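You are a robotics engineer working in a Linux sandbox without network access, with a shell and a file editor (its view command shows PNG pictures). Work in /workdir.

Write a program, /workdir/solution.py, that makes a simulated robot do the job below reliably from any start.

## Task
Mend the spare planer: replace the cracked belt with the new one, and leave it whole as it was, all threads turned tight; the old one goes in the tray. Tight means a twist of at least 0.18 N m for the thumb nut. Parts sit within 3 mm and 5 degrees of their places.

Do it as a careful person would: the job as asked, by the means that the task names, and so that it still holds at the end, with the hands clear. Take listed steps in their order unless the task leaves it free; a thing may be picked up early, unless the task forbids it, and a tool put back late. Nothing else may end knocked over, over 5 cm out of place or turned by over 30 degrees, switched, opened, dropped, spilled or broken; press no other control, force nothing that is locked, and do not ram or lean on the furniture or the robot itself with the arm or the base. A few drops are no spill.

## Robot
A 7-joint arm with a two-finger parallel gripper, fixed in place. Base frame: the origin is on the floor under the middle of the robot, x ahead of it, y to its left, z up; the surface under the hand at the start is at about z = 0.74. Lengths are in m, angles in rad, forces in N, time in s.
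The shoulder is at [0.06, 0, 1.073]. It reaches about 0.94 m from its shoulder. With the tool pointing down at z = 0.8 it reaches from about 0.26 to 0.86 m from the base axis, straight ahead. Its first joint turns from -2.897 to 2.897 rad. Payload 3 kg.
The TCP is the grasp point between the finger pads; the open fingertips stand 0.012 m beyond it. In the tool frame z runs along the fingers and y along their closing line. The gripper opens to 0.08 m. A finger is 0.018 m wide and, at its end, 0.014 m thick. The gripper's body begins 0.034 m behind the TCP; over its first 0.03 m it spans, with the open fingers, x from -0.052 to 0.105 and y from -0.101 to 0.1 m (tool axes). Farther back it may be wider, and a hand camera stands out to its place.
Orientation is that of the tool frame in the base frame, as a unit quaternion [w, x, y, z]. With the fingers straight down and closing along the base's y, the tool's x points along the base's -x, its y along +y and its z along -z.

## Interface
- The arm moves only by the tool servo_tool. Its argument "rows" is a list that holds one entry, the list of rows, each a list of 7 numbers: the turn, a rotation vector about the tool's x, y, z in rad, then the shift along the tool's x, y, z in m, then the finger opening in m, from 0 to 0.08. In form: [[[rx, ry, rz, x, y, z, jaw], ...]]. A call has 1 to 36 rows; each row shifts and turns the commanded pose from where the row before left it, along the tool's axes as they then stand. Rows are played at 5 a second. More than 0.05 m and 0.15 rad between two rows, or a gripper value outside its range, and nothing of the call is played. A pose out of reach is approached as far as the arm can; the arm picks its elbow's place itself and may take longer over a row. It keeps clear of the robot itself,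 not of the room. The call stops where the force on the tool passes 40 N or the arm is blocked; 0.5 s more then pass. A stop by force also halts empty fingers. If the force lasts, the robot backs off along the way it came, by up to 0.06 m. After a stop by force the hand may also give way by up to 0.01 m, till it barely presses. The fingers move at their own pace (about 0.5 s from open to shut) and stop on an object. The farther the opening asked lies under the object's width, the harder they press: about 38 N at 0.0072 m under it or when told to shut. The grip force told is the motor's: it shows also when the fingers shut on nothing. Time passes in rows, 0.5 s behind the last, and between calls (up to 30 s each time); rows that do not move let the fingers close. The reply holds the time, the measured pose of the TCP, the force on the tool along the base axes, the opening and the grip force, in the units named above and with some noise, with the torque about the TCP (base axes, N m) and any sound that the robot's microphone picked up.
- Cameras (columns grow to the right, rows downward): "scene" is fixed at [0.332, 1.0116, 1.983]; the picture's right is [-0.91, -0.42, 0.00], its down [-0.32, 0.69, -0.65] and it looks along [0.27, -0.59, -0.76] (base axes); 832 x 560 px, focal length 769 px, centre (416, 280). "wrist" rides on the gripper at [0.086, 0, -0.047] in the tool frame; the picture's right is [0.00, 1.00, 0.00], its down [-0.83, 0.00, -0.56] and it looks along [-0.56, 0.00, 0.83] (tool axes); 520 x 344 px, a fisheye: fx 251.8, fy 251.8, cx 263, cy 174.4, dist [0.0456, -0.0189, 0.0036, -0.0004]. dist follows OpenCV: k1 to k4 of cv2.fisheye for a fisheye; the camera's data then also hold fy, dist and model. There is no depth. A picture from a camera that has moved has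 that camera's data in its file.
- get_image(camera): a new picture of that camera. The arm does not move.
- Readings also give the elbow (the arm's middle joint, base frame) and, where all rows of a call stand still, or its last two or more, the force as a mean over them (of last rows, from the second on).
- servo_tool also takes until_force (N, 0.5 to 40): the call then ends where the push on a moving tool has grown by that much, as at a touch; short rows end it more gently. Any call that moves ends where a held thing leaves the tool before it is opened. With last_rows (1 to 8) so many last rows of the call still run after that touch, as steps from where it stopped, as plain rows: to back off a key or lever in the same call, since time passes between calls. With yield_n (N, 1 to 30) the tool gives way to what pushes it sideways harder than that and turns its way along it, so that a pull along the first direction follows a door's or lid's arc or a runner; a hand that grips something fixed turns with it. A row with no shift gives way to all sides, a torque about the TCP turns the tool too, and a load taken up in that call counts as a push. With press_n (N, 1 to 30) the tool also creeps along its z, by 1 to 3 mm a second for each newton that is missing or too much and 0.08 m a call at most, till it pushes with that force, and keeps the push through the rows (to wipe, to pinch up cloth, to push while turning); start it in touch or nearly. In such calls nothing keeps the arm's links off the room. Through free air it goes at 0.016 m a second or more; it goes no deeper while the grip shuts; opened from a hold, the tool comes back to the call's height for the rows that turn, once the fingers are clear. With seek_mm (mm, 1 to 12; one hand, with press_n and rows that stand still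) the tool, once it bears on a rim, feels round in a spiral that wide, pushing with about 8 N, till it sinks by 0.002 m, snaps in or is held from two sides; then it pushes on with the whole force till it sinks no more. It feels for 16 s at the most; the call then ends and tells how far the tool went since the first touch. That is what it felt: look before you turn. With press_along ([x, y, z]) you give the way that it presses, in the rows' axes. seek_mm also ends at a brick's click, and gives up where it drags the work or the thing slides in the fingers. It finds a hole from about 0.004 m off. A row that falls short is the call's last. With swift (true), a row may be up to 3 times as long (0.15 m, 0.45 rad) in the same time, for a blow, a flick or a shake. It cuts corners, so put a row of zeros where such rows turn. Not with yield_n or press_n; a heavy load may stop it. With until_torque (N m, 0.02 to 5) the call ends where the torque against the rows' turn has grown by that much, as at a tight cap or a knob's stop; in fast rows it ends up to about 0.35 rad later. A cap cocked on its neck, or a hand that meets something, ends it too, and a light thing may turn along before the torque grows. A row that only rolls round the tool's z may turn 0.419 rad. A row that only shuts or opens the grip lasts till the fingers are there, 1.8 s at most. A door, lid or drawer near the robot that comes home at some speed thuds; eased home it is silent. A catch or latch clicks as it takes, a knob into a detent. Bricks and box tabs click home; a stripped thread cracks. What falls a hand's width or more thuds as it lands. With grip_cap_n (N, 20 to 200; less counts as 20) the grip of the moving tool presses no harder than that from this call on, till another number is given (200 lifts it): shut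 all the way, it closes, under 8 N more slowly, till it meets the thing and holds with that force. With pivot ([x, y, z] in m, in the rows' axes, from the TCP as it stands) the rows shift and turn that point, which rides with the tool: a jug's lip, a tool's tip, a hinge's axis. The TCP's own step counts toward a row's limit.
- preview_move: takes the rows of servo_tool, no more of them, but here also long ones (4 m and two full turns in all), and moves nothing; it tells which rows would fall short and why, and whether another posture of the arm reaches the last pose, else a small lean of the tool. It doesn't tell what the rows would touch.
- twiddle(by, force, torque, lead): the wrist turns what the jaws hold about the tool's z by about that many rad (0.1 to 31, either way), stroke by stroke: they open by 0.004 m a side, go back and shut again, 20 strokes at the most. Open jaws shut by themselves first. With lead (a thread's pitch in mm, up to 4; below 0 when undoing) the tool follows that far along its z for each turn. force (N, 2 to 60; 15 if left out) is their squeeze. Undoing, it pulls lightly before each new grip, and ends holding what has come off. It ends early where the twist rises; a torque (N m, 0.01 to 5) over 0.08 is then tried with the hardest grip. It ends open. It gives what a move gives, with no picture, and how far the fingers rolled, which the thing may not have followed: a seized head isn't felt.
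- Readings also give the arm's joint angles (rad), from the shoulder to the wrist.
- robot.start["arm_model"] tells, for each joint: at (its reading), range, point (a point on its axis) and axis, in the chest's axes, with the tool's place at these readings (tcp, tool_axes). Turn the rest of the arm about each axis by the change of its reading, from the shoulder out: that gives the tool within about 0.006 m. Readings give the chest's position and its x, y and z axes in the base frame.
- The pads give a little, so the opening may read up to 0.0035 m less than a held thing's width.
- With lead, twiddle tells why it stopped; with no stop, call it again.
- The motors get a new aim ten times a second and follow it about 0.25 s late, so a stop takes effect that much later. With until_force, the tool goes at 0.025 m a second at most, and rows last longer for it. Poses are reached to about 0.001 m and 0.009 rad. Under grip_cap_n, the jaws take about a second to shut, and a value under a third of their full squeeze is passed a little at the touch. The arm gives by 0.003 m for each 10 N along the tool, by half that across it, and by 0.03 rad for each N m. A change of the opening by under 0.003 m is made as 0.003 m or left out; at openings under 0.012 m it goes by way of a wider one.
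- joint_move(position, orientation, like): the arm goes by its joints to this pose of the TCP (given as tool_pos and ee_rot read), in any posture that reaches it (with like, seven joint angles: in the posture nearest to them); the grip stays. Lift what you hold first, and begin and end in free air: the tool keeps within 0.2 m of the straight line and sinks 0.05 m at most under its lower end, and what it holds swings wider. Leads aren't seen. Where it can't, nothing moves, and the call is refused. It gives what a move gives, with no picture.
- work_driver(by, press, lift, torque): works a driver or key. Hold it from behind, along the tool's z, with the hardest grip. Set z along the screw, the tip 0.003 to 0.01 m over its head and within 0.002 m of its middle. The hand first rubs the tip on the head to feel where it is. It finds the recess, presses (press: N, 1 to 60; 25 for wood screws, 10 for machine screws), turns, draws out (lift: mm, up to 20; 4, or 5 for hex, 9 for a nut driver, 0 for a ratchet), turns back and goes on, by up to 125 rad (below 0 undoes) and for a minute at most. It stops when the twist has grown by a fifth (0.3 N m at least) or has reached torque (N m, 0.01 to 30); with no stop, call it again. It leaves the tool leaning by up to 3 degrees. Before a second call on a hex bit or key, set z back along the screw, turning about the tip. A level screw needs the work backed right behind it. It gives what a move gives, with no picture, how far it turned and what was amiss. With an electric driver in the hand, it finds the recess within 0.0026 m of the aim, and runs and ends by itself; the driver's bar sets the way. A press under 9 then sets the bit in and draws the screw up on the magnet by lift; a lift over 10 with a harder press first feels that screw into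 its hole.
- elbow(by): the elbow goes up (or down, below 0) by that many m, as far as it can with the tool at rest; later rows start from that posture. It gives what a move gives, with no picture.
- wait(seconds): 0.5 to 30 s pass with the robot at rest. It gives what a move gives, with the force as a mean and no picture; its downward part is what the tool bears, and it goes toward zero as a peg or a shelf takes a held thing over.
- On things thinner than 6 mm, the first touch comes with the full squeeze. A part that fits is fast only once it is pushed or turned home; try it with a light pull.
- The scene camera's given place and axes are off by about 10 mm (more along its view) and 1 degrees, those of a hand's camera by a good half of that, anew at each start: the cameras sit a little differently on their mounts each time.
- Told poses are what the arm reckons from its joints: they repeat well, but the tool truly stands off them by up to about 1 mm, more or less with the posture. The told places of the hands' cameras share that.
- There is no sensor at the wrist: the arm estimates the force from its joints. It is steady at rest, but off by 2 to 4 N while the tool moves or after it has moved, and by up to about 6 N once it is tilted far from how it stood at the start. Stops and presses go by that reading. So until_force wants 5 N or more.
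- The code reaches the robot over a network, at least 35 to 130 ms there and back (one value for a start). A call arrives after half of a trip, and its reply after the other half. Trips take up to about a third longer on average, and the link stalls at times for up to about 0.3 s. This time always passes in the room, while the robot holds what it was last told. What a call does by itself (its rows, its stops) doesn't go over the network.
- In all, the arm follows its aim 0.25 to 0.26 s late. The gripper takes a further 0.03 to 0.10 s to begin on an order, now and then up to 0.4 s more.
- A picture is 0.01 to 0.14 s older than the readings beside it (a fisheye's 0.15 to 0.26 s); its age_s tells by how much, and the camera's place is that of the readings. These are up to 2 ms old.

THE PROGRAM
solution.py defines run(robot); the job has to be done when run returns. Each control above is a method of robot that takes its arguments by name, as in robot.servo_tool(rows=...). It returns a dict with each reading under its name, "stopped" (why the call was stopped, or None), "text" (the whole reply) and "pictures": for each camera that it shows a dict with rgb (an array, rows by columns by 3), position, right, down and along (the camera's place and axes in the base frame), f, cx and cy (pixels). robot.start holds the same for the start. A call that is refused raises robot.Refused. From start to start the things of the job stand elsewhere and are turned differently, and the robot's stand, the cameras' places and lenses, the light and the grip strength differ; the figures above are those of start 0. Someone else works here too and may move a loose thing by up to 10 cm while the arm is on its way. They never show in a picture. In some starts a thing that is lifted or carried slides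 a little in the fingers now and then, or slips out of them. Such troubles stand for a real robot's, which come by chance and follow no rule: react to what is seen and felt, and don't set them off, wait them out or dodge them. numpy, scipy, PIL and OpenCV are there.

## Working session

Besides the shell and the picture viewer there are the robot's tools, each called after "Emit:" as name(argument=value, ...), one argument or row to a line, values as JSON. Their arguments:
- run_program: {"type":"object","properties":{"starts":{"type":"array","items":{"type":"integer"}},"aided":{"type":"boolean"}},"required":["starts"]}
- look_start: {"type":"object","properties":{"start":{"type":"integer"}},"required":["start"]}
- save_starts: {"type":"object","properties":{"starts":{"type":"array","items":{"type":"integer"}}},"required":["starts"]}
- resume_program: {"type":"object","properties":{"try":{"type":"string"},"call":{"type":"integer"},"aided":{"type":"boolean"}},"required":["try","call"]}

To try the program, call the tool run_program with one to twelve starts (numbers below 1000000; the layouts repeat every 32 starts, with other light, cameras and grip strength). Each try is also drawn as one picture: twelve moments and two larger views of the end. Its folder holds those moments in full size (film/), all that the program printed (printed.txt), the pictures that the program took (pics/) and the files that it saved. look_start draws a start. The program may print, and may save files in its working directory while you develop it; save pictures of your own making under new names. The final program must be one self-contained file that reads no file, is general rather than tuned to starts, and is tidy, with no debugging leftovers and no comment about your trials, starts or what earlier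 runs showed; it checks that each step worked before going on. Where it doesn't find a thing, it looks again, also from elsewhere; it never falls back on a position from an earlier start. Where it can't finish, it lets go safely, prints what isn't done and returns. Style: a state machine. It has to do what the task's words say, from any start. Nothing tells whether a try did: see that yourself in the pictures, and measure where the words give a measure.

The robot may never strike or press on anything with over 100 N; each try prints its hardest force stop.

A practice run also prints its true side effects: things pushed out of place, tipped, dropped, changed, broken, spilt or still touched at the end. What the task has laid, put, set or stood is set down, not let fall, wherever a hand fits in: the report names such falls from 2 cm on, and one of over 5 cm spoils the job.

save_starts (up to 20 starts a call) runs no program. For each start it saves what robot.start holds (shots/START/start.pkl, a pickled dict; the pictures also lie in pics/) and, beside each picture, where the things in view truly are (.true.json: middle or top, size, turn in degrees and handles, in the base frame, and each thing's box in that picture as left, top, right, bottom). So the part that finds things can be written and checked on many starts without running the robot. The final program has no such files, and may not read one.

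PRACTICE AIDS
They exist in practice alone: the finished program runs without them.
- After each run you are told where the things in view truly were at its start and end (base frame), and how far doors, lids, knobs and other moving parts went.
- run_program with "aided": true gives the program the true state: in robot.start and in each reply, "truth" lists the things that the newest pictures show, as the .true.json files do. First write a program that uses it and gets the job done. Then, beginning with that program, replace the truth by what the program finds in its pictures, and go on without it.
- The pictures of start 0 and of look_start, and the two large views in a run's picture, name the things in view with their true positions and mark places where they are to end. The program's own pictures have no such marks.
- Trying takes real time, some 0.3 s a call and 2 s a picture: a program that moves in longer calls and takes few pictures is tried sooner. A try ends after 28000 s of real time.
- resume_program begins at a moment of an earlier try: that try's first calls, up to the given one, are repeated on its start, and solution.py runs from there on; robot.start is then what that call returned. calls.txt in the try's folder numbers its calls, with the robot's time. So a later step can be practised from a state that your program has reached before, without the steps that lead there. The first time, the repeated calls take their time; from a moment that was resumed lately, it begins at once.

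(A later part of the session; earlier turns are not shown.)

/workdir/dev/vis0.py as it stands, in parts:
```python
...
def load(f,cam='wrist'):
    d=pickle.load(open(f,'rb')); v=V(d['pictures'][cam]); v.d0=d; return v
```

```bash
cd /workdir && awk '/call 272/,/call 451/' runs/045_start25/log.txt | grep -vE "pic|search_round" | cut -c1-330 | head -120
```

```text
=== take_nut (call 272, cpu 24)
  #273 servo 8  t=579.5 p=[0.6218, -0.1082, 1.025] F=[-3.1, 0.3, -1.3] w=0.0329 q3=-0.21 q7=-1.40
  #276 servo 11  t=583.6 p=[0.597, -0.0655, 1.0242] F=[-1.8, 0.5, -1.6] w=0.0329 q3=-0.22 q7=-0.01
  #279 servo 12  t=587.8 p=[0.6317, -0.0308, 1.0247] F=[-2.3, -1.6, -1.4] w=0.0329 q3=-0.22 q7=1.35
  #282 servo 6  t=592.8 p=[0.614, -0.0961, 0.9526] F=[-2.2, 0.6, -0.4] w=0.0329 q3=-0.35 q7=1.26
  #285 servo 13  t=597.3 p=[0.5995, -0.1078, 0.9069] F=[-2.8, -0.8, -0.7] w=0.0329 q3=-0.20 q7=-0.06
  #288 servo 12  t=601.5 p=[0.6081, -0.1254, 0.9273] F=[-1.8, 0.0, -0.9] w=0.0329 q3=-0.06 q7=-1.35
> locate ('thumb nut', '[615.2 -112.4 755.0 yaw 8.2 tilt 180.0]', False, 'TRUTH off [-1  0  1] tilt 180 in cradle [-76 -44   7]')
! choose: there is no way for the hand to get there
> choose ('[610.5 -113.3 767.4 yaw 0.0 lean [ -0. -32.]]', 0.418, 2.1170107212763707)
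  #292 servo 15 {'until_force': 20} t=615.2 p=[0.6114, -0.1132, 0.8278] F=[-3.5, 0.4, 1.4] w=0.0 q3=0.15 q7=-2.25
> review ('thumb nut', '[615.5 -112.1 755.0 yaw 8.3 tilt 180.0]', 0.79, 'TRUTH off [0 0 1] tilt 180 in cradle [-76 -44   7]')
  #295 servo 4 {'until_force': 20} t=618.3 p=[0.6109, -0.1131, 0.795] F=[-2.8, 0.5, 0.5] w=0.0 q3=0.01 q7=-2.35
  #296 servo 7 {'until_force': 8} t=620.7 p=[0.6111, -0.1131, 0.7699] F=[-1.4, 0.9, 2.0] w=0.0 q3=-0.05 q7=-2.44 stopped in row 7: the force on the tool changed by as much as was asked; the commanded pose now lies on the row's line, as far along as the tool got
  #297 servo 13 {'until_force': 14} t=626.7 p=[0.4834, -0.1132, 0.7705] F=[-0.6, -1.7, -0.8] w=0.0 q3=-0.24 q7=-2.70
  #298 servo 1 {'until_force': 20} t=627.5 p=[0.4887, -0.113, 0.7746] F=[-1.4, -1.8, -0.2] w=0.0 q3=-0.23 q7=-2.68
  #299 servo 6 {'until_force': 20} t=630.5 p=[0.4889, -0.1132, 0.8345] F=[-3.8, -0.5, -2.3] w=0.0 q3=-0.18 q7=-2.53
  #300 servo 11 {'until_force': 20} t=635.8 p=[0.469, -0.1471, 0.9397] F=[-1.5, -0.8, -0.5] w=0.0 q3=-0.18 q7=-1.37
  #303 servo 11  t=640.0 p=[0.4492, -0.1021, 0.9403] F=[-0.5, -1.1, -0.7] w=0.0 q3=-0.00 q7=0.01
  #306 servo 11  t=644.1 p=[0.4879, -0.0722, 0.9401] F=[-1.6, -0.6, -0.9] w=0.0 q3=0.17 q7=1.38
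  #309 servo 8  t=649.4 p=[0.6141, -0.0962, 0.9286] F=[-0.8, 1.5, -0.1] w=0.0 q3=0.15 q7=1.37
  #312 servo 12  t=653.7 p=[0.5997, -0.1094, 0.9065] F=[-2.2, 0.5, -1.8] w=0.0 q3=0.32 q7=0.09
  #315 servo 12  t=657.9 p=[0.6083, -0.1261, 0.9277] F=[-2.6, 2.0, -2.9] w=0.0 q3=0.46 q7=-1.22
> locate ('thumb nut', '[615.3 -112.3 755.0 yaw 18.4 tilt 180.0]', False, 'TRUTH off [-1  0  1] tilt 180 in cradle [-76 -44   7]')
> choose ('[611.4 -111.5 756.1 yaw 168.4 lean [ -9.9 -48. ]]', 0.428, 24.02540585470682)
  #319 servo 22 {'until_force': 20} t=673.2 p=[0.6118, -0.1107, 0.8162] F=[-2.5, -1.5, -0.7] w=0.0449 q3=1.07 q7=-1.28
> review ('thumb nut', '[615.1 -112.1 755.0 yaw 18.3 tilt 180.0]', 0.9, 'TRUTH off [-1  0  1] tilt 180 in cradle [-76 -44   7]')
  #322 servo 4 {'until_force': 20} t=676.5 p=[0.6115, -0.1116, 0.7836] F=[-0.8, -0.3, 0.1] w=0.0449 q3=1.01 q7=-1.25
  #323 servo 7 {'until_force': 8} t=678.5 p=[0.6113, -0.1106, 0.7564] F=[-2.3, -1.1, -0.1] w=0.0449 q3=0.97 q7=-1.24
  #324 servo 1 {'grip_cap_n': 20} t=680.1 p=[0.6112, -0.111, 0.7564] F=[-1.7, -0.6, -0.4] w=0.025 q3=0.97 q7=-1.25
  #325 servo 1 {'grip_cap_n': 200} t=680.9 p=[0.6112, -0.111, 0.7564] F=[-1.8, -0.8, -0.5] w=0.0246 q3=0.97 q7=-1.25
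  #326 servo 6 {'until_force': 20} t=682.7 p=[0.611, -0.1115, 0.7759] F=[-1.1, -0.1, 0.5] w=0.0246 q3=1.00 q7=-1.26
  #327 servo 2 {'until_force': 20} t=683.9 p=[0.6109, -0.1115, 0.7909] F=[-1.9, -0.1, -1.3] w=0.0246 q3=1.03 q7=-1.26
> choose ('[521.8 -86.9 759.0 yaw 60.3 lean [ 27.8 -15.8]]', 0.384, '')
  #329 elbow  {'by': 0.3} t=686.4 p=[0.6108, -0.1114, 0.7913] F=[-2.0, 0.3, -1.1] w=0.0246 q3=0.77 q7=-0.77 out of reach, approached as far as the arm can: row 1
  #330 servo 23 {'until_force': 20} t=700.6 p=[0.522, -0.0873, 0.799] F=[-1.6, 1.6, -0.1] w=0.0246 q3=0.38 q7=1.01
> inspect ('thumb nut', 'tool on part', '[-3.5 -2.0 -1.1 yaw 30.0 lean [  65.5 -113.4]]', 'part', '[522.2 -86.9 794.5 yaw -44.5 tilt 98.7]', 0.24)
> choose ('[521.8 -86.9 759.0 yaw 60.3 lean [ 27.8 -15.8]]', 0.384, '')
  #334 servo 1 {'until_force': 20} t=703.4 p=[0.522, -0.0873, 0.7986] F=[-2.1, 1.2, 0.0] w=0.0246 q3=0.38 q7=1.01
  #335 servo 2 {'until_force': 20} t=704.8 p=[0.522, -0.0866, 0.7794] F=[-1.0, -0.5, 0.6] w=0.0246 q3=0.36 q7=0.99
  #336 servo 6 {'until_force': 6} t=706.9 p=[0.522, -0.087, 0.76] F=[-1.1, -0.7, -0.3] w=0.0246 q3=0.36 q7=0.96 stopped in row 6: the force on the tool changed by as much as was asked; the commanded pose now lies on the row's line, as far along as the tool got
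  #337 servo 1  t=707.9 p=[0.522, -0.087, 0.76] F=[-1.0, -0.5, -0.5] w=0.0446 q3=0.36 q7=0.96
  #338 servo 5 {'until_force': 20} t=709.5 p=[0.5166, -0.0957, 0.7769] F=[-1.0, 0.1, -1.1] w=0.0446 q3=0.35 q7=0.96
  #339 servo 4 {'until_force': 20} t=711.8 p=[0.5058, -0.1139, 0.8104] F=[-1.3, 0.2, -0.5] w=0.0446 q3=0.58 q7=1.24
  #340 servo 8 {'until_force': 20} t=712.8 p=[0.5052, -0.113, 0.8195] F=[-1.1, -0.3, 0.8] w=0.0446 q3=0.59 q7=1.24 out of reach, approached as far as the arm can: row 1 (row 1: joint 5, 6 at its end (1 is at the shoulder); short by 0.01 m and 0.017 rad)
! locate: the arm was stopped on its way: it falls short
  #341 servo 5 {'until_force': 20} t=714.2 p=[0.504, -0.1119, 0.8336] F=[-1.4, 0.5, 1.1] w=0.0446 q3=0.61 q7=1.23 out of reach, approached as far as the arm can: row 3 (row 3: joint 5, 6 at its end (1 is at the shoulder); short by 0.009 m and 0.017 rad)
  #342 elbow  {'by': 0.3} t=715.1 p=[0.5039, -0.1118, 0.8335] F=[-1.5, 0.4, 1.2] w=0.0446 q3=0.61 q7=1.23 out of reach, approached as far as the arm can: row 1
  #343 servo 15 {'until_force': 20} t=716.1 p=[0.5038, -0.1104, 0.8428] F=[-2.4, -0.3, 0.8] w=0.0446 q3=0.65 q7=1.26 out of reach, approached as far as the arm can: row 1 (row 1: joint 5, 6 at its end (1 is at the shoulder); short by 0.01 m and 0.0 rad)
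  #344 servo 5 {'until_force': 20} t=717.2 p=[0.5034, -0.1093, 0.851] F=[-3.1, 0.8, 1.8] w=0.0446 q3=0.65 q7=1.26 out of reach, approached as far as the arm can: row 2 (row 2: joint 5, 6 at its end (1 is at the shoulder); short by 0.008 m and 0.0 rad)
  #345 elbow  {'by': 0.3} t=718.1 p=[0.5033, -0.1093, 0.8509] F=[-3.0, 0.8, 1.8] w=0.0446 q3=0.65 q7=1.26 out of reach, approached as far as the arm can: row 1
  #346 servo 14 {'until_force': 20} t=719.1 p=[0.5025, -0.1089, 0.8591] F=[-2.5, 1.6, 0.4] w=0.0446 q3=0.66 q7=1.26 out of reach, approached as far as the arm can: row 1 (row 1: joint 5, 6 at its end (1 is at the shoulder); short by 0.011 m and 0.0 rad)
  #347 servo 5 {'until_force': 20} t=720.2 p=[0.5012, -0.1079, 0.8665] F=[-1.2, 1.7, -0.4] w=0.0446 q3=0.70 q7=1.30 out of reach, approached as far as the arm can: row 2 (row 2: joint 5, 6 at its end (1 is at the shoulder); short by 0.009 m and 0.0 rad)
  #348 elbow  {'by': 0.3} t=721.1 p=[0.5013, -0.1079, 0.8664] F=[-1.3, 1.8, -0.3] w=0.0446 q3=0.70 q7=1.30 out of reach, approached as far as the arm can: row 1
  #349 servo 13 {'until_force': 20} t=722.0 p=[0.5014, -0.1061, 0.875] F=[-0.9, 0.5, -1.0] w=0.0446 q3=0.71 q7=1.29 out of reach, approached as far as the arm can: row 1 (row 1: joint 5, 6 at its end (1 is at the shoulder); short by 0.011 m and 0.017 rad)
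  #350 servo 12 {'until_force': 20} t=722.9 p=[0.5001, -0.1055, 0.8837] F=[-1.2, 2.2, -2.1] w=0.0446 q3=0.73 q7=1.28 out of reach, approached as far as the arm can: row 1 (row 1: joint 5, 6 at its end (1 is at the shoulder); short by 0.01 m and 0.017 rad)
=== take_nut (call 350, cpu 40)
  #351 servo 6 {'until_force': 20} t=724.2 p=[0.4996, -0.1044, 0.8932] F=[-2.2, 2.8, -1.5] w=0.0446 q3=0.79 q7=1.33 out of reach, approached as far as the arm can: row 2 (row 2: joint 5, 6 at its end (1 is at the shoulder); short by 0.013 m and 0.122 rad)
! locate: the arm was stopped on its way: it falls short
  #352 servo 5 {'until_force': 20} t=725.3 p=[0.4994, -0.1031, 0.9003] F=[-1.8, 3.4, -1.2] w=0.0446 q3=0.80 q7=1.32 out of reach, approached as far as the arm can: row 2 (row 2: joint 5, 6 at its end (1 is at the shoulder); short by 0.009 m and 0.0 rad)
  #353 elbow  {'by': 0.3} t=726.2 p=[0.4994, -0.1032, 0.9003] F=[-1.7, 3.3, -1.2] w=0.0446 q3=0.80 q7=1.32 out of reach, approached as far as the arm can: row 1
  #354 servo 11 {'until_force': 20} t=727.2 p=[0.4986, -0.1015, 0.9086] F=[-2.4, 2.4, -0.3] w=0.0446 q3=0.82 q7=1.32 out of reach, approached as far as the arm can: row 1 (row 1: joint 5, 6 at its end (1 is at the shoulder); short by 0.011 m and 0.017 rad)
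  #355 servo 5 {'until_force': 20} t=728.3 p=[0.4983, -0.1006, 0.9156] F=[-1.8, 1.8, 0.7] w=0.0446 q3=0.89 q7=1.37 out of reach, approached as far as the arm can: row 2 (row 2: joint 5, 6 at its end (1 is at the shoulder); short by 0.009 m and 0.0 rad)
  #356 elbow  {'by': 0.3} t=729.2 p=[0.4982, -0.1007, 0.9155] F=[-2.0, 1.6, 0.5] w=0.0446 q3=0.89 q7=1.37 out of reach, approached as far as the arm can: row 1
  #357 servo 11 {'until_force': 20} t=730.1 p=[0.4981, -0.0995, 0.9235] F=[-0.9, -0.2, 0.0] w=0.0446 q3=0.90 q7=1.36 out of reach, approached as far as the arm can: row 1 (row 1: joint 5, 6 at its end (1 is at the shoulder); short by 0.011 m and 0.017 rad)
  #358 servo 5 {'until_force': 20} t=731.2 p=[0.4968, -0.0983, 0.9306] F=[-1.3, 0.2, -0.7] w=0.0446 q3=0.92 q7=1.36 out of reach, approached as far as the arm can: row 2 (row 2: joint 5, 6 at its end (1 is at the shoulder); short by 0.009 m and 0.017 rad)
  #359 elbow  {'by': 0.3} t=732.1 p=[0.4969, -0.0983, 0.9306] F=[-1.3, 0.1, -0.7] w=0.0446 q3=0.92 q7=1.36 out of reach, approached as far as the arm can: row 1
  #360 servo 10 {'until_force': 20} t=733.0 p=[0.4967, -0.097, 0.9383] F=[-2.2, -0.3, -1.8] w=0.0446 q3=0.99 q7=1.42 out of reach, approached as far as the arm can: row 1 (row 1: joint 5, 6 at its end (1 is at the shoulder); short by 0.011 m and 0.017 rad)
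  #361 servo 8 {'until_force': 20} t=734.0 p=[0.4957, -0.0957, 0.9464] F=[-3.9, -0.9, -1.5] w=0.0446 q3=1.02 q7=1.40 out of reach, approached as far as the arm can: row 1 (row 1: joint 5, 6 at its end (1 is at the shoulder); short by 0.012 m and 0.017 rad)
=== take_nut (call 361, cpu 40)
  #362 elbow  {'by': 0.3} t=734.9 p=[0.4957, -0.0957, 0.9463] F=[-3.7, -0.9, -1.7] w=0.0446 q3=1.02 q7=1.40 out of reach, approached as far as the arm can: row 1
  #363 servo 6 {'until_force': 20} t=735.7 p=[0.496, -0.0951, 0.9456] F=[-3.6, -0.9, 0.6] w=0.0446 q3=1.00 q7=1.41 out of reach, approached as far as the arm can: row 1 (row 1: joint 5, 6 at its end (1 is at the shoulder); short by 0.005 m and 0.105 rad)
! locate: the arm was stopped on its way: it falls short
  #364 servo 5 {'until_force': 20} t=736.8 p=[0.4949, -0.0947, 0.9517] F=[-2.9, -1.8, 0.2] w=0.0446 q3=1.02 q7=1.40 out of reach, approached as far as the arm can: row 2 (row 2: joint 5, 6 at its end (1 is at the shoulder); short by 0.01 m and 0.017 rad)
  #365 elbow  {'by': 0.3} t=737.7 p=[0.495, -0.0948, 0.9517] F=[-2.8, -1.9, 0.0] w=0.0446 q3=1.02 q7=1.40 out of reach, approached as far as the arm can: row 1
  #366 servo 9 {'until_force': 20} t=738.6 p=[0.4952, -0.0938, 0.9595] F=[-2.2, 0.0, -1.7] w=0.0446 q3=1.08 q7=1.44 out of reach, approached as far as the arm can: row 1 (row 1: joint 5, 6 at its end (1 is at the shoulder); short by 0.011 m and 0.017 rad)
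  #367 servo 5 {'until_force': 20} t=739.7 p=[0.4947, -0.0922, 0.966] F=[-1.6, -0.4, -1.3] w=0.0446 q3=1.11 q7=1.42 out of reach, approached as far as the arm can: row 2 (row 2: joint 5, 6 at its end (1 is at the shoulder); short by 0.01 m and 0.017 rad)
  #368 elbow  {'by': 0.3} t=740.6 p=[0.4947, -0.0922, 0.966] F=[-1.5, -0.4, -1.2] w=0.0446 q3=1.11 q7=1.42 out of reach, approached as far as the arm can: row 1
  #369 servo 8 {'until_force': 20} t=741.5 p=[0.4937, -0.0916, 0.9731] F=[-1.6, 0.5, -1.6] w=0.0446 q3=1.16 q7=1.45 out of reach, approached as far as the arm can: row 1 (row 1: joint 5, 6 at its end (1 is at the shoulder); short by 0.012 m and 0.017 rad)
  #370 servo 4 {'until_force': 20} t=742.3 p=[0.4939, -0.0905, 0.9776] F=[-0.9, 0.4, -1.4] w=0.0446 q3=1.17 q7=1.45 out of reach, approached as far as the arm can: row 1 (row 1: joint 5, 6 at its end (1 is at the shoulder); short by 0.006 m and 0.0 rad)
  #371 elbow  {'by': 0.3} t=743.2 p=[0.494, -0.0905, 0.9774] F=[-0.7, 0.5, -1.2] w=0.0446 q3=1.17 q7=1.45 out of reach, approached as far as the arm can: row 1
  #372 servo 8 {'until_force': 20} t=744.1 p=[0.4933, -0.0898, 0.9846] F=[-2.6, -0.1, -2.0] w=0.0446 q3=1.23 q7=1.46 out of reach, approached as far as the arm can: row 1 (row 1: joint 5, 6 at its end (1 is at the shoulder); short by 0.011 m and 0.017 rad)
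  #373 servo 6 {'until_force': 20} t=745.0 p=[0.4928, -0.088, 0.992] F=[-1.5, 0.5, -1.4] w=0.0446 q3=1.27 q7=1.45 out of reach, approached as far as the arm can: row 1 (row 1: joint 5, 6 at its end (1 is at the shoulder); short by 0.011 m and 0.017 rad)
=== take_nut (call 373, cpu 40)
  #374 elbow  {'by': 0.3} t=745.9 p=[0.4929, -0.0881, 0.9919] F=[-1.6, 0.4, -1.4] w=0.0446 q3=1.27 q7=1.45 out of reach, approached as far as the arm can: row 1
  #375 elbow  {'by': 0.3} t=746.8 p=[0.4929, -0.0881, 0.9919] F=[-1.6, 0.3, -1.5] w=0.0446 q3=1.27 q7=1.45 out of reach, approached as far as the arm can: row 1
  #376 servo 7 {'until_force': 20} t=747.7 p=[0.4927, -0.0865, 0.9992] F=[-0.2, 0.6, -1.7] w=0.0446 q3=1.34 q7=1.48 out of reach, approached as far as the arm can: row 1 (row 1: joint 5, 6 at its end (1 is at the shoulder); short by 0.011 m and 0.017 rad)
! locate: the hand does not get into free air
  #377 servo 5 {'until_force': 20} t=748.8 p=[0.4925, -0.0859, 1.0054] F=[-1.9, 0.6, -2.1] w=0.0446 q3=1.38 q7=1.47 out of reach, approached as far as the arm can: row 2 (row 2: joint 5, 6 at its end (1 is at the shoulder); short by 0.01 m and 0.017 rad)
  #378 elbow  {'by': 0.3} t=749.8 p=[0.4924, -0.0859, 1.0053] F=[-1.9, 0.8, -2.1] w=0.0446 q3=1.38 q7=1.47 out of reach, approached as far as the arm can: row 1
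  #379 servo 6 {'until_force': 20} t=750.6 p=[0.4925, -0.0847, 1.0092] F=[-3.4, 0.1, -1.7] w=0.0446 q3=1.42 q7=1.51 out of reach, approached as far as the arm can: row 1 (row 1: joint 5, 6 at its end (1 is at the shoulder); short by 0.015 m and 0.0 rad)
  #380 servo 5 {'until_force': 20} t=751.7 p=[0.4925, -0.0844, 1.0158] F=[-3.3, -1.3, -1.8] w=0.0446 q3=1.46 q7=1.50 out of reach, approached as far as the arm can: row 2 (row 2: joint 5, 6 at its end (1 is at the shoulder); short by 0.01 m and 0.017 rad)
  #381 elbow  {'by': 0.3} t=752.6 p=[0.4925, -0.0842, 1.0157] F=[-3.3, -1.2, -1.6] w=0.0446 q3=1.46 q7=1.50 out of reach, approached as far as the arm can: row 1
  #382 servo 6 {'until_force': 20} t=753.5 p=[0.492, -0.0827, 1.0222] F=[-1.6, -1.0, -0.9] w=0.0446 q3=1.51 q7=1.49 out of reach, approached as far as the arm can: row 1 (row 1: joint 5, 6 at its end (1 is at the shoulder); short by 0.011 m and 0.017 rad)
  #383 joint  {'position': [0.5019742587071996, -0.0846094240626977, 1.12], 'orientation': [0.0, 0.09443246436122373, 0.9955312700637114, 0.0], 'like': [-0.18914676134736588, -0.3, 0, 2.2, 0, 1.3, 0]} t=759.0 p=[0.5019, -0.085, 1.1201] F=[-2.5, 0.0, -1.6] w=0.0446 q3=0.10 q7=-0.04
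=== take_nut (call 383, cpu 40)
  #384 servo 12  t=762.0 p=[0.5236, -0.0384, 0.9397] F=[-1.2, 1.1, -0.6] w=0.0446 q3=0.31 q7=1.39
  #387 servo 11  t=766.0 p=[0.4881, -0.0722, 0.9397] F=[-1.0, -1.2, -0.4] w=0.0446 q3=0.18 q7=-0.04
  #390 servo 11  t=770.2 p=[0.5097, -0.1154, 0.9399] F=[-0.4, 0.9, -2.4] w=0.0446 q3=0.06 q7=-1.40
  #393 servo 7  t=775.3 p=[0.5154, -0.0916, 0.832] F=[-2.0, -0.5, -0.8] w=0.0446 q3=0.07 q7=-1.31
  #396 servo 12  t=779.6 p=[0.5062, -0.0748, 0.8322] F=[-3.6, -0.5, -0.6] w=0.0446 q3=-0.13 q7=-0.05
  #399 servo 12  t=783.8 p=[0.5204, -0.0625, 0.876] F=[-1.1, -0.6, -3.1] w=0.0446 q3=-0.28 q7=1.29
> locate ('thumb nut', '[517.1 -85.7 752.2 yaw 149.7 tilt 89.5]', False, 'TRUTH off [-1  0  0] tilt 90 in cradle [-170  -11   12]')
> choose ('[521.9 -77.5 757.8 yaw 59.7 lean [-0. -0.]]', 0.395, 14.195391904948453)
  #403 servo 22  t=793.0 p=[0.5216, -0.077, 0.8175] F=[-0.3, -0.4, 0.4] w=0.0446 q3=0.03 q7=-1.19
> review ('thumb nut', '[517.6 -85.8 752.2 yaw 152.3 tilt 89.5]', 0.89, 'TRUTH off [-1  0  0] tilt 90 in cradle [-170  -11   12]')
  #406 servo 4  t=795.6 p=[0.5225, -0.0771, 0.7856] F=[-2.5, 1.4, 0.5] w=0.0446 q3=0.03 q7=-1.21
  #407 servo 7 {'until_force': 8} t=797.6 p=[0.5226, -0.0771, 0.7575] F=[-1.1, 2.8, -0.2] w=0.0446 q3=0.02 q7=-1.21
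  #408 servo 1 {'grip_cap_n': 20} t=799.4 p=[0.5225, -0.0771, 0.7575] F=[-1.2, 2.7, -0.2] w=0.0237 q3=0.02 q7=-1.21
  #409 servo 1 {'grip_cap_n': 200} t=800.7 p=[0.5225, -0.0771, 0.7575] F=[-1.2, 2.7, -0.2] w=0.0233 q3=0.02 q7=-1.21
  #410 servo 6  t=802.5 p=[0.5219, -0.077, 0.7771] F=[-1.4, 1.6, -1.2] w=0.0233 q3=0.03 q7=-1.22
  #411 servo 2  t=803.5 p=[0.5219, -0.0771, 0.7927] F=[-2.0, 1.2, -1.3] w=0.0233 q3=0.04 q7=-1.22
> choose ('[525.2 -80.9 758.1 yaw 60.3 lean [ 27.8 -15.8]]', 0.386, '')
  #413 servo 8 {'until_force': 20} t=809.7 p=[0.5255, -0.0812, 0.7978] F=[-2.6, 0.1, 1.0] w=0.0233 q3=0.55 q7=-2.33
> inspect ('thumb nut', 'tool on part', '[0.0 10.7 11.6 yaw 270.0 lean [-66.5   0. ]]', 'part', '[526.7 -79.0 782.3 yaw 150.1 tilt 34.4]', 0.42)
> choose ('[522.8 -85.0 759.3 yaw 60.3 lean [ 27.8 -15.8]]', 0.384, '')
  #417 servo 1 {'until_force': 20} t=812.6 p=[0.5227, -0.0849, 0.7992] F=[-1.3, 0.7, -0.3] w=0.0233 q3=0.54 q7=-2.34
  #418 servo 2 {'until_force': 20} t=814.0 p=[0.5227, -0.0849, 0.7788] F=[-1.9, -0.4, 1.6] w=0.0233 q3=0.54 q7=-2.38
  #419 servo 6 {'until_force': 6} t=815.8 p=[0.5224, -0.085, 0.7584] F=[-0.6, -0.8, 1.3] w=0.0233 q3=0.54 q7=-2.42
  #420 servo 1  t=816.8 p=[0.5224, -0.085, 0.7585] F=[-0.6, -0.8, 2.2] w=0.0452 q3=0.54 q7=-2.42
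```

```bash
cd /workdir && cat runs/045_start22/printed.txt; grep -n "===" runs/045_start22/log.txt; grep -E "#2[7-9][0-9] |#3[0-4][0-9] |^!" runs/045_start22/log.txt | grep -v " pic" | cut -c1-330 | head -90
```

```text
injected drop: belt cover
Trouble in "lay the belt cover aside": dropped
injected drop: new belt
Trouble in "put the new belt on the pulleys": dropped
Trouble in "take the belt cover": there is no way for the hand to get there
Trouble in "take the belt cover": the arm was stopped on its way: it falls short
Trouble in "take the belt cover": there is no way for the hand to get there
Trouble in "take the belt cover": the arm was stopped on its way: it falls short
Trouble in "take the belt cover": there is no way for the hand to get there
Trouble in "take the belt cover": the fingers came down on something at the belt cover
The planer has its new belt.
1:=== survey (call 0, cpu 0)
46:=== unscrew_nut (call 57, cpu 10)
62:=== park_nut (call 71, cpu 11)
78:=== lift_cover (call 86, cpu 11)
90:=== park_cover (call 96, cpu 11)
95:=== lift_cover (call 99, cpu 12)
124:=== pull_old_belt (call 135, cpu 18)
139:=== scrap_old_belt (call 148, cpu 19)
159:=== take_new_belt (call 167, cpu 19)
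193:=== fit_new_belt (call 204, cpu 25)
198:=== take_new_belt (call 206, cpu 25)
246:=== fit_new_belt (call 261, cpu 36)
266:=== take_cover (call 280, cpu 37)
320:=== take_cover (call 331, cpu 38)
328:=== take_cover (call 336, cpu 38)
397:=== take_cover (call 406, cpu 43)
405:=== take_cover (call 411, cpu 43)
495:=== take_cover (call 506, cpu 53)
508:=== take_cover (call 518, cpu 53)
533:=== fit_cover (call 546, cpu 58)
553:=== take_nut (call 565, cpu 59)
564:=== start_nut (call 575, cpu 59)
572:=== tighten_nut (call 581, cpu 59)
! DROP belt cover at [-51. -40. 213.]
! DROP new belt at [-130.   68.  126.]
! put_on: dropped
  #270 servo 5  t=611.4 p=[0.7735, 0.0476, 0.9346] F=[-1.8, 0.6, -0.4] w=0.0139 q3=0.72 q7=-1.41
  #271 servo 4  t=612.8 p=[0.7736, 0.0467, 0.9749] F=[-0.5, 0.7, -0.8] w=0.0139 q3=0.74 q7=-1.43
  #272 servo 27  t=618.8 p=[0.7975, 0.0149, 0.9799] F=[-0.7, 0.7, -0.7] w=0.0139 q3=0.21 q7=1.42
  #275 servo 15  t=623.7 p=[0.7917, 0.0331, 0.9814] F=[-1.2, 1.8, -0.4] w=0.0139 q3=0.48 q7=-0.04
  #278 servo 14  t=628.3 p=[0.7875, 0.0528, 0.9814] F=[-0.1, 1.3, -1.0] w=0.0139 q3=0.73 q7=-1.49
  #282 servo 22 {'until_force': 20} t=647.3 p=[0.4111, 0.1156, 0.8229] F=[0.9, 0.0, 0.5] w=0.0684 q3=0.87 q7=-0.24
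  #285 servo 4 {'until_force': 20} t=650.5 p=[0.4117, 0.1158, 0.7895] F=[0.7, 0.5, -0.2] w=0.0684 q3=0.82 q7=-0.33
  #286 servo 7 {'until_force': 8} t=652.5 p=[0.4114, 0.1158, 0.7618] F=[0.6, 1.4, 0.9] w=0.0684 q3=0.74 q7=-0.36
  #287 servo 1 {'grip_cap_n': 20} t=653.9 p=[0.4113, 0.1158, 0.7619] F=[0.7, 1.5, 0.7] w=0.0522 q3=0.74 q7=-0.36
  #288 servo 1 {'grip_cap_n': 22} t=654.7 p=[0.4113, 0.1158, 0.7619] F=[0.7, 1.4, 0.7] w=0.0522 q3=0.74 q7=-0.36
  #289 servo 6 {'until_force': 20} t=656.5 p=[0.4117, 0.1153, 0.7822] F=[0.8, 0.8, -0.4] w=0.0522 q3=0.79 q7=-0.34
  #290 servo 2 {'until_force': 20} t=657.7 p=[0.4109, 0.1158, 0.7969] F=[0.9, 0.9, -0.3] w=0.0522 q3=0.83 q7=-0.31
  #291 preview would fall short: row 1, 2, 3, 4 (row 1: joint 5 at its end (1 is at the shoulder); short by 0.008 m and 0.07 rad; another posture of the arm reaches the last pose)
  #292 preview would fall short: row 1, 2, 3, 4 (row 1: joint 5 at its end (1 is at the shoulder); short by 0.007 m and 0.07 rad; another posture of the arm reaches the last pose)
  #293 preview would fall short: row 1, 2, 3, 4 (row 1: joint 5 at its end (1 is at the shoulder); short by 0.021 m and 0.209 rad; another posture of the arm reaches the last pose)
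  #294 preview would fall short: row 2, 3, 4 (row 2: joint 5 at its end (1 is at the shoulder); short by 0.06 m and 0.733 rad; no clear posture reaches the last pose from here; it does with the tool turned by [-0.08
  #295 preview would fall short: row 1, 2, 3, 4 (row 1: joint 5 at its end (1 is at the shoulder); short by 0.02 m and 0.209 rad; another posture of the arm reaches the last pose)
  #296 preview would fall short: row 2, 3, 4 (row 2: joint 5 at its end (1 is at the shoulder); short by 0.056 m and 0.733 rad; no clear posture reaches the last pose from here; it does with the tool turned by [-0.0
  #297 preview would fall short: row 5 (row 5: joint 5, 7 at its end (1 is at the shoulder); short by 0.017 m and 0.209 rad; another posture of the arm reaches the last pose)
  #298 preview would fall short: row 1, 2, 3, 4 (row 1: joint 5 at its end (1 is at the shoulder); short by 0.033 m and 0.279 rad; another posture of the arm reaches the last pose)
  #299 preview would fall short: row 1, 2, 3, 4 (row 1: joint 5 at its end (1 is at the shoulder); short by 0.03 m and 0.279 rad; another posture of the arm reaches the last pose)
  #300 preview would fall short: row 5 (row 5: joint 5, 7 at its end (1 is at the shoulder); short by 0.02 m and 0.262 rad; another posture of the arm reaches the last pose)
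  #301 preview would fall short: row 5 (row 5: joint 5, 7 at its end (1 is at the shoulder); short by 0.029 m and 0.332 rad; another posture of the arm reaches the last pose)
  #302 preview would fall short: row 5 (row 5: joint 5, 7 at its end (1 is at the shoulder); short by 0.033 m and 0.401 rad; another posture of the arm reaches the last pose)
  #303 preview would fall short: row 1, 2, 3, 4 (row 1: joint 5 at its end (1 is at the shoulder); short by 0.04 m and 0.332 rad; another posture of the arm reaches the last pose)
  #304 preview would fall short: row 5 (row 5: joint 5, 7 at its end (1 is at the shoulder); short by 0.048 m and 0.489 rad; another posture of the arm reaches the last pose)
  #305 preview would fall short: row 5 (row 5: joint 5, 7 at its end (1 is at the shoulder); short by 0.053 m and 0.559 rad; another posture of the arm reaches the last pose)
! choose: there is no way for the hand to get there
  #306 servo 5 {'until_force': 20} t=661.9 p=[0.4113, 0.1159, 0.8368] F=[0.9, 0.2, -0.9] w=0.0522 q3=0.90 q7=-0.21
  #307 preview would fall short: row 2, 3, 4 (row 2: joint 5 at its end (1 is at the shoulder); short by 0.067 m and 0.75 rad; another posture of the arm reaches the last pose)
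  #308 preview would fall short: row 2, 3, 4 (row 2: joint 5 at its end (1 is at the shoulder); short by 0.065 m and 0.768 rad; another posture of the arm reaches the last pose)
  #309 preview would fall short: row 1, 2, 3, 4 (row 1: joint 5 at its end (1 is at the shoulder); short by 0.005 m and 0.052 rad; another posture of the arm reaches the last pose)
  #310 preview would fall short: row 2, 3, 4 (row 2: joint 5 at its end (1 is at the shoulder); short by 0.052 m and 0.646 rad; no clear posture reaches the last pose from here; it does with the tool turned by [-0.0
  #311 preview would fall short: row 1, 2, 3, 4 (row 1: joint 5 at its end (1 is at the shoulder); short by 0.006 m and 0.052 rad; another posture of the arm reaches the last pose)
  #312 preview would fall short: row 2, 3, 4 (row 2: joint 5 at its end (1 is at the shoulder); short by 0.048 m and 0.646 rad; no clear posture reaches the last pose from here; it does with the tool turned by [-0.0
  #313 preview would fall short: row 5 (row 5: joint 5, 7 at its end (1 is at the shoulder); short by 0.016 m and 0.209 rad; another posture of the arm reaches the last pose)
  #314 preview would fall short: row 1, 2, 3, 4 (row 1: joint 5 at its end (1 is at the shoulder); short by 0.015 m and 0.14 rad; another posture of the arm reaches the last pose)
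  #315 preview would fall short: row 1, 2, 3, 4 (row 1: joint 5 at its end (1 is at the shoulder); short by 0.014 m and 0.122 rad; another posture of the arm reaches the last pose)
  #316 preview would fall short: row 5 (row 5: joint 5, 7 at its end (1 is at the shoulder); short by 0.019 m and 0.262 rad; another posture of the arm reaches the last pose)
  #317 preview would fall short: row 5 (row 5: joint 5, 7 at its end (1 is at the shoulder); short by 0.025 m and 0.279 rad; another posture of the arm reaches the last pose)
  #318 preview would fall short: row 5 (row 5: joint 5, 7 at its end (1 is at the shoulder); short by 0.03 m and 0.349 rad; another posture of the arm reaches the last pose)
  #319 preview would fall short: row 1, 2, 3, 4 (row 1: joint 5 at its end (1 is at the shoulder); short by 0.025 m and 0.227 rad; another posture of the arm reaches the last pose)
  #320 preview would fall short: row 5 (row 5: joint 5, 7 at its end (1 is at the shoulder); short by 0.047 m and 0.489 rad; another posture of the arm reaches the last pose)
  #321 preview would fall short: row 5 (row 5: joint 5, 7 at its end (1 is at the shoulder); short by 0.052 m and 0.559 rad; another posture of the arm reaches the last pose)
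! choose: there is no way for the hand to get there
  #322 servo 5 {'until_force': 20} t=665.9 p=[0.4111, 0.1155, 0.8766] F=[-0.1, 0.2, -0.8] w=0.0522 q3=0.94 q7=-0.07
  #323 elbow  {'by': 0.3} t=666.8 p=[0.4111, 0.1156, 0.8766] F=[0.0, 0.0, -1.0] w=0.0522 q3=0.94 q7=-0.07 out of reach, approached as far as the arm can: row 1
  #324 servo 13 {'until_force': 20} t=677.2 p=[0.4115, 0.1161, 1.1202] F=[0.8, 1.5, -0.9] w=0.0522 q3=0.53 q7=-0.09
  #325 elbow  {'by': 0.3} t=678.2 p=[0.4115, 0.1162, 1.1201] F=[0.8, 1.7, -0.8] w=0.0522 q3=0.53 q7=-0.09 out of reach, approached as far as the arm can: row 1
  #326 servo 1 {'until_force': 20} t=679.0 p=[0.4115, 0.1162, 1.1201] F=[0.6, 1.8, -0.8] w=0.0522 q3=0.53 q7=-0.09
  #327 servo 36 {'until_force': 6} t=686.9 p=[0.52, 0.1161, 1.0251] F=[1.9, 1.0, -0.1] w=0.0522 q3=0.77 q7=-0.44
  #328 servo 1  t=687.9 p=[0.5199, 0.1161, 1.0251] F=[1.8, 1.0, 0.4] w=0.0681 q3=0.77 q7=-0.44 heard: thud
  #329 servo 5 {'until_force': 20} t=689.5 p=[0.5047, 0.1159, 1.0381] F=[0.6, 0.7, -0.5] w=0.0681 q3=0.71 q7=-0.42
  #330 servo 4 {'until_force': 20} t=691.8 p=[0.4748, 0.1158, 1.0648] F=[0.7, 0.5, -1.2] w=0.0681 q3=0.64 q7=-0.40
  #331 servo 2 {'until_force': 20} t=693.6 p=[0.4747, 0.1158, 1.096] F=[0.7, 0.0, 0.0] w=0.0681 q3=0.66 q7=-0.39
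  #332 servo 17 {'until_force': 20} t=697.4 p=[0.5105, 0.0974, 1.0337] F=[-0.9, 0.7, -0.3] w=0.0681 q3=1.43 q7=0.70 out of reach, approached as far as the arm can: row 8 (row 8: joint 5, 6 at its end (1 is at the shoulder); short by 0.008 m and 0.07 rad)
! search_round: the arm was stopped on its way: it falls short
! locate: the arm was stopped on its way: it falls short
  #333 servo 5 {'until_force': 20} t=698.5 p=[0.5104, 0.0974, 1.039] F=[-0.5, 1.2, -0.1] w=0.0681 q3=1.37 q7=0.70 out of reach, approached as far as the arm can: row 2 (row 2: joint 5, 6 at its end (1 is at the shoulder); short by 0.01 m and 0.017 rad)
  #334 elbow  {'by': 0.3} t=699.4 p=[0.5104, 0.0974, 1.039] F=[-0.8, 1.3, 0.0] w=0.0681 q3=1.37 q7=0.70 out of reach, approached as far as the arm can: row 1
  #335 servo 5 {'until_force': 20} t=700.3 p=[0.5096, 0.0965, 1.0451] F=[0.1, 1.0, 0.1] w=0.0681 q3=1.31 q7=0.69 out of reach, approached as far as the arm can: row 1 (row 1: joint 5, 6 at its end (1 is at the shoulder); short by 0.01 m and 0.017 rad)
  #336 joint  {'position': [0.49997955555244455, 0.0944351136806292, 1.12], 'orientation': [0.0, -0.10551695202170361, 0.9944175042888421, 0.0], 'like': [0.2114274816633546, -0.3, 0, 2.2, 0, 1.3, 0]} t=705.0 p=[0.4998, 0.0946, 1.1201] F=[-0.9, 1.0, -0.6] w=0.0681 q3=0.02 q7=-0.00
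  #337 servo 12  t=708.0 p=[0.5378, 0.1512, 0.9395] F=[-0.1, 0.8, 0.0] w=0.0681 q3=0.18 q7=1.40
  #340 servo 11  t=712.0 p=[0.5178, 0.1072, 0.9398] F=[-2.5, 1.3, -0.4] w=0.0681 q3=0.16 q7=-0.02
  #343 servo 11  t=716.2 p=[0.556, 0.0763, 0.9398] F=[-0.1, 1.1, -0.3] w=0.0681 q3=0.13 q7=-1.37
  #346 servo 7  t=721.1 p=[0.5574, 0.1008, 0.8311] F=[-0.9, 0.7, -0.3] w=0.0681 q3=0.12 q7=-1.27
  #349 servo 12  t=725.4 p=[0.5425, 0.1129, 0.8316] F=[-0.4, 0.4, 0.0] w=0.0681 q3=-0.09 q7=-0.03
! choose: there is no way for the hand to get there
! choose: there is no way for the hand to get there
! search_round: the arm was stopped on its way: it falls short
! locate: the arm was stopped on its way: it falls short
! choose: there is no way for the hand to get there
! choose: there is no way for the hand to get there
```

```bash
cd /workdir && sed -n 318,332p runs/045_start22/calls.txt | cut -c1-400; grep -rih "refus" runs/04[0-5]*/printed.txt runs/03*/printed.txt | sort | uniq -c | head; python3 - <<'E'
import pickle
s=pickle.load(open('shots/0/start.pkl','rb'))
import numpy as np
np.set_printoptions(suppress=True,precision=3)
for k,v in s['arm_model'].items(): print(k,np.array(v))
E
```

```text
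318 663.4 s preview_move
319 663.5 s preview_move
320 663.6 s preview_move
321 663.8 s preview_move
322 665.9 s servo_tool
323 666.8 s elbow
324 677.2 s servo_tool
325 678.2 s elbow
326 679.0 s servo_tool
327 686.9 s servo_tool
328 687.9 s servo_tool
329 689.5 s servo_tool
330 691.8 s servo_tool
331 693.6 s servo_tool
332 697.4 s servo_tool
at [-0.52  -0.494 -0.21   2.293 -0.101  1.334 -0.681]
range [[-2.862  2.862]
 [-1.728  1.728]
 [-2.862  2.862]
 [ 0.105  3.037]
 [-2.862  2.862]
 [-0.576  3.124]
 [-3.648  2.077]]
point [[ 0.06   0.     0.   ]
 [ 0.06   0.     0.   ]
 [-0.07   0.074  0.278]
 [-0.017  0.024  0.317]
 [ 0.283 -0.23   0.306]
 [ 0.283 -0.23   0.306]
 [ 0.351 -0.285  0.199]]
axis [[ 0.     0.     1.   ]
 [ 0.497  0.868  0.   ]
 [-0.411  0.236  0.88 ]
 [ 0.645  0.757  0.099]
 [ 0.755 -0.613 -0.234]
 [ 0.63   0.776  0.001]
 [ 0.001  0.001 -1.   ]]
slides [False False False False False False False]
tcp [ 0.351 -0.285  0.099]
tool_axes [[-1.     0.002 -0.001]
 [ 0.002  1.     0.001]
 [ 0.001  0.001 -1.   ]]
```

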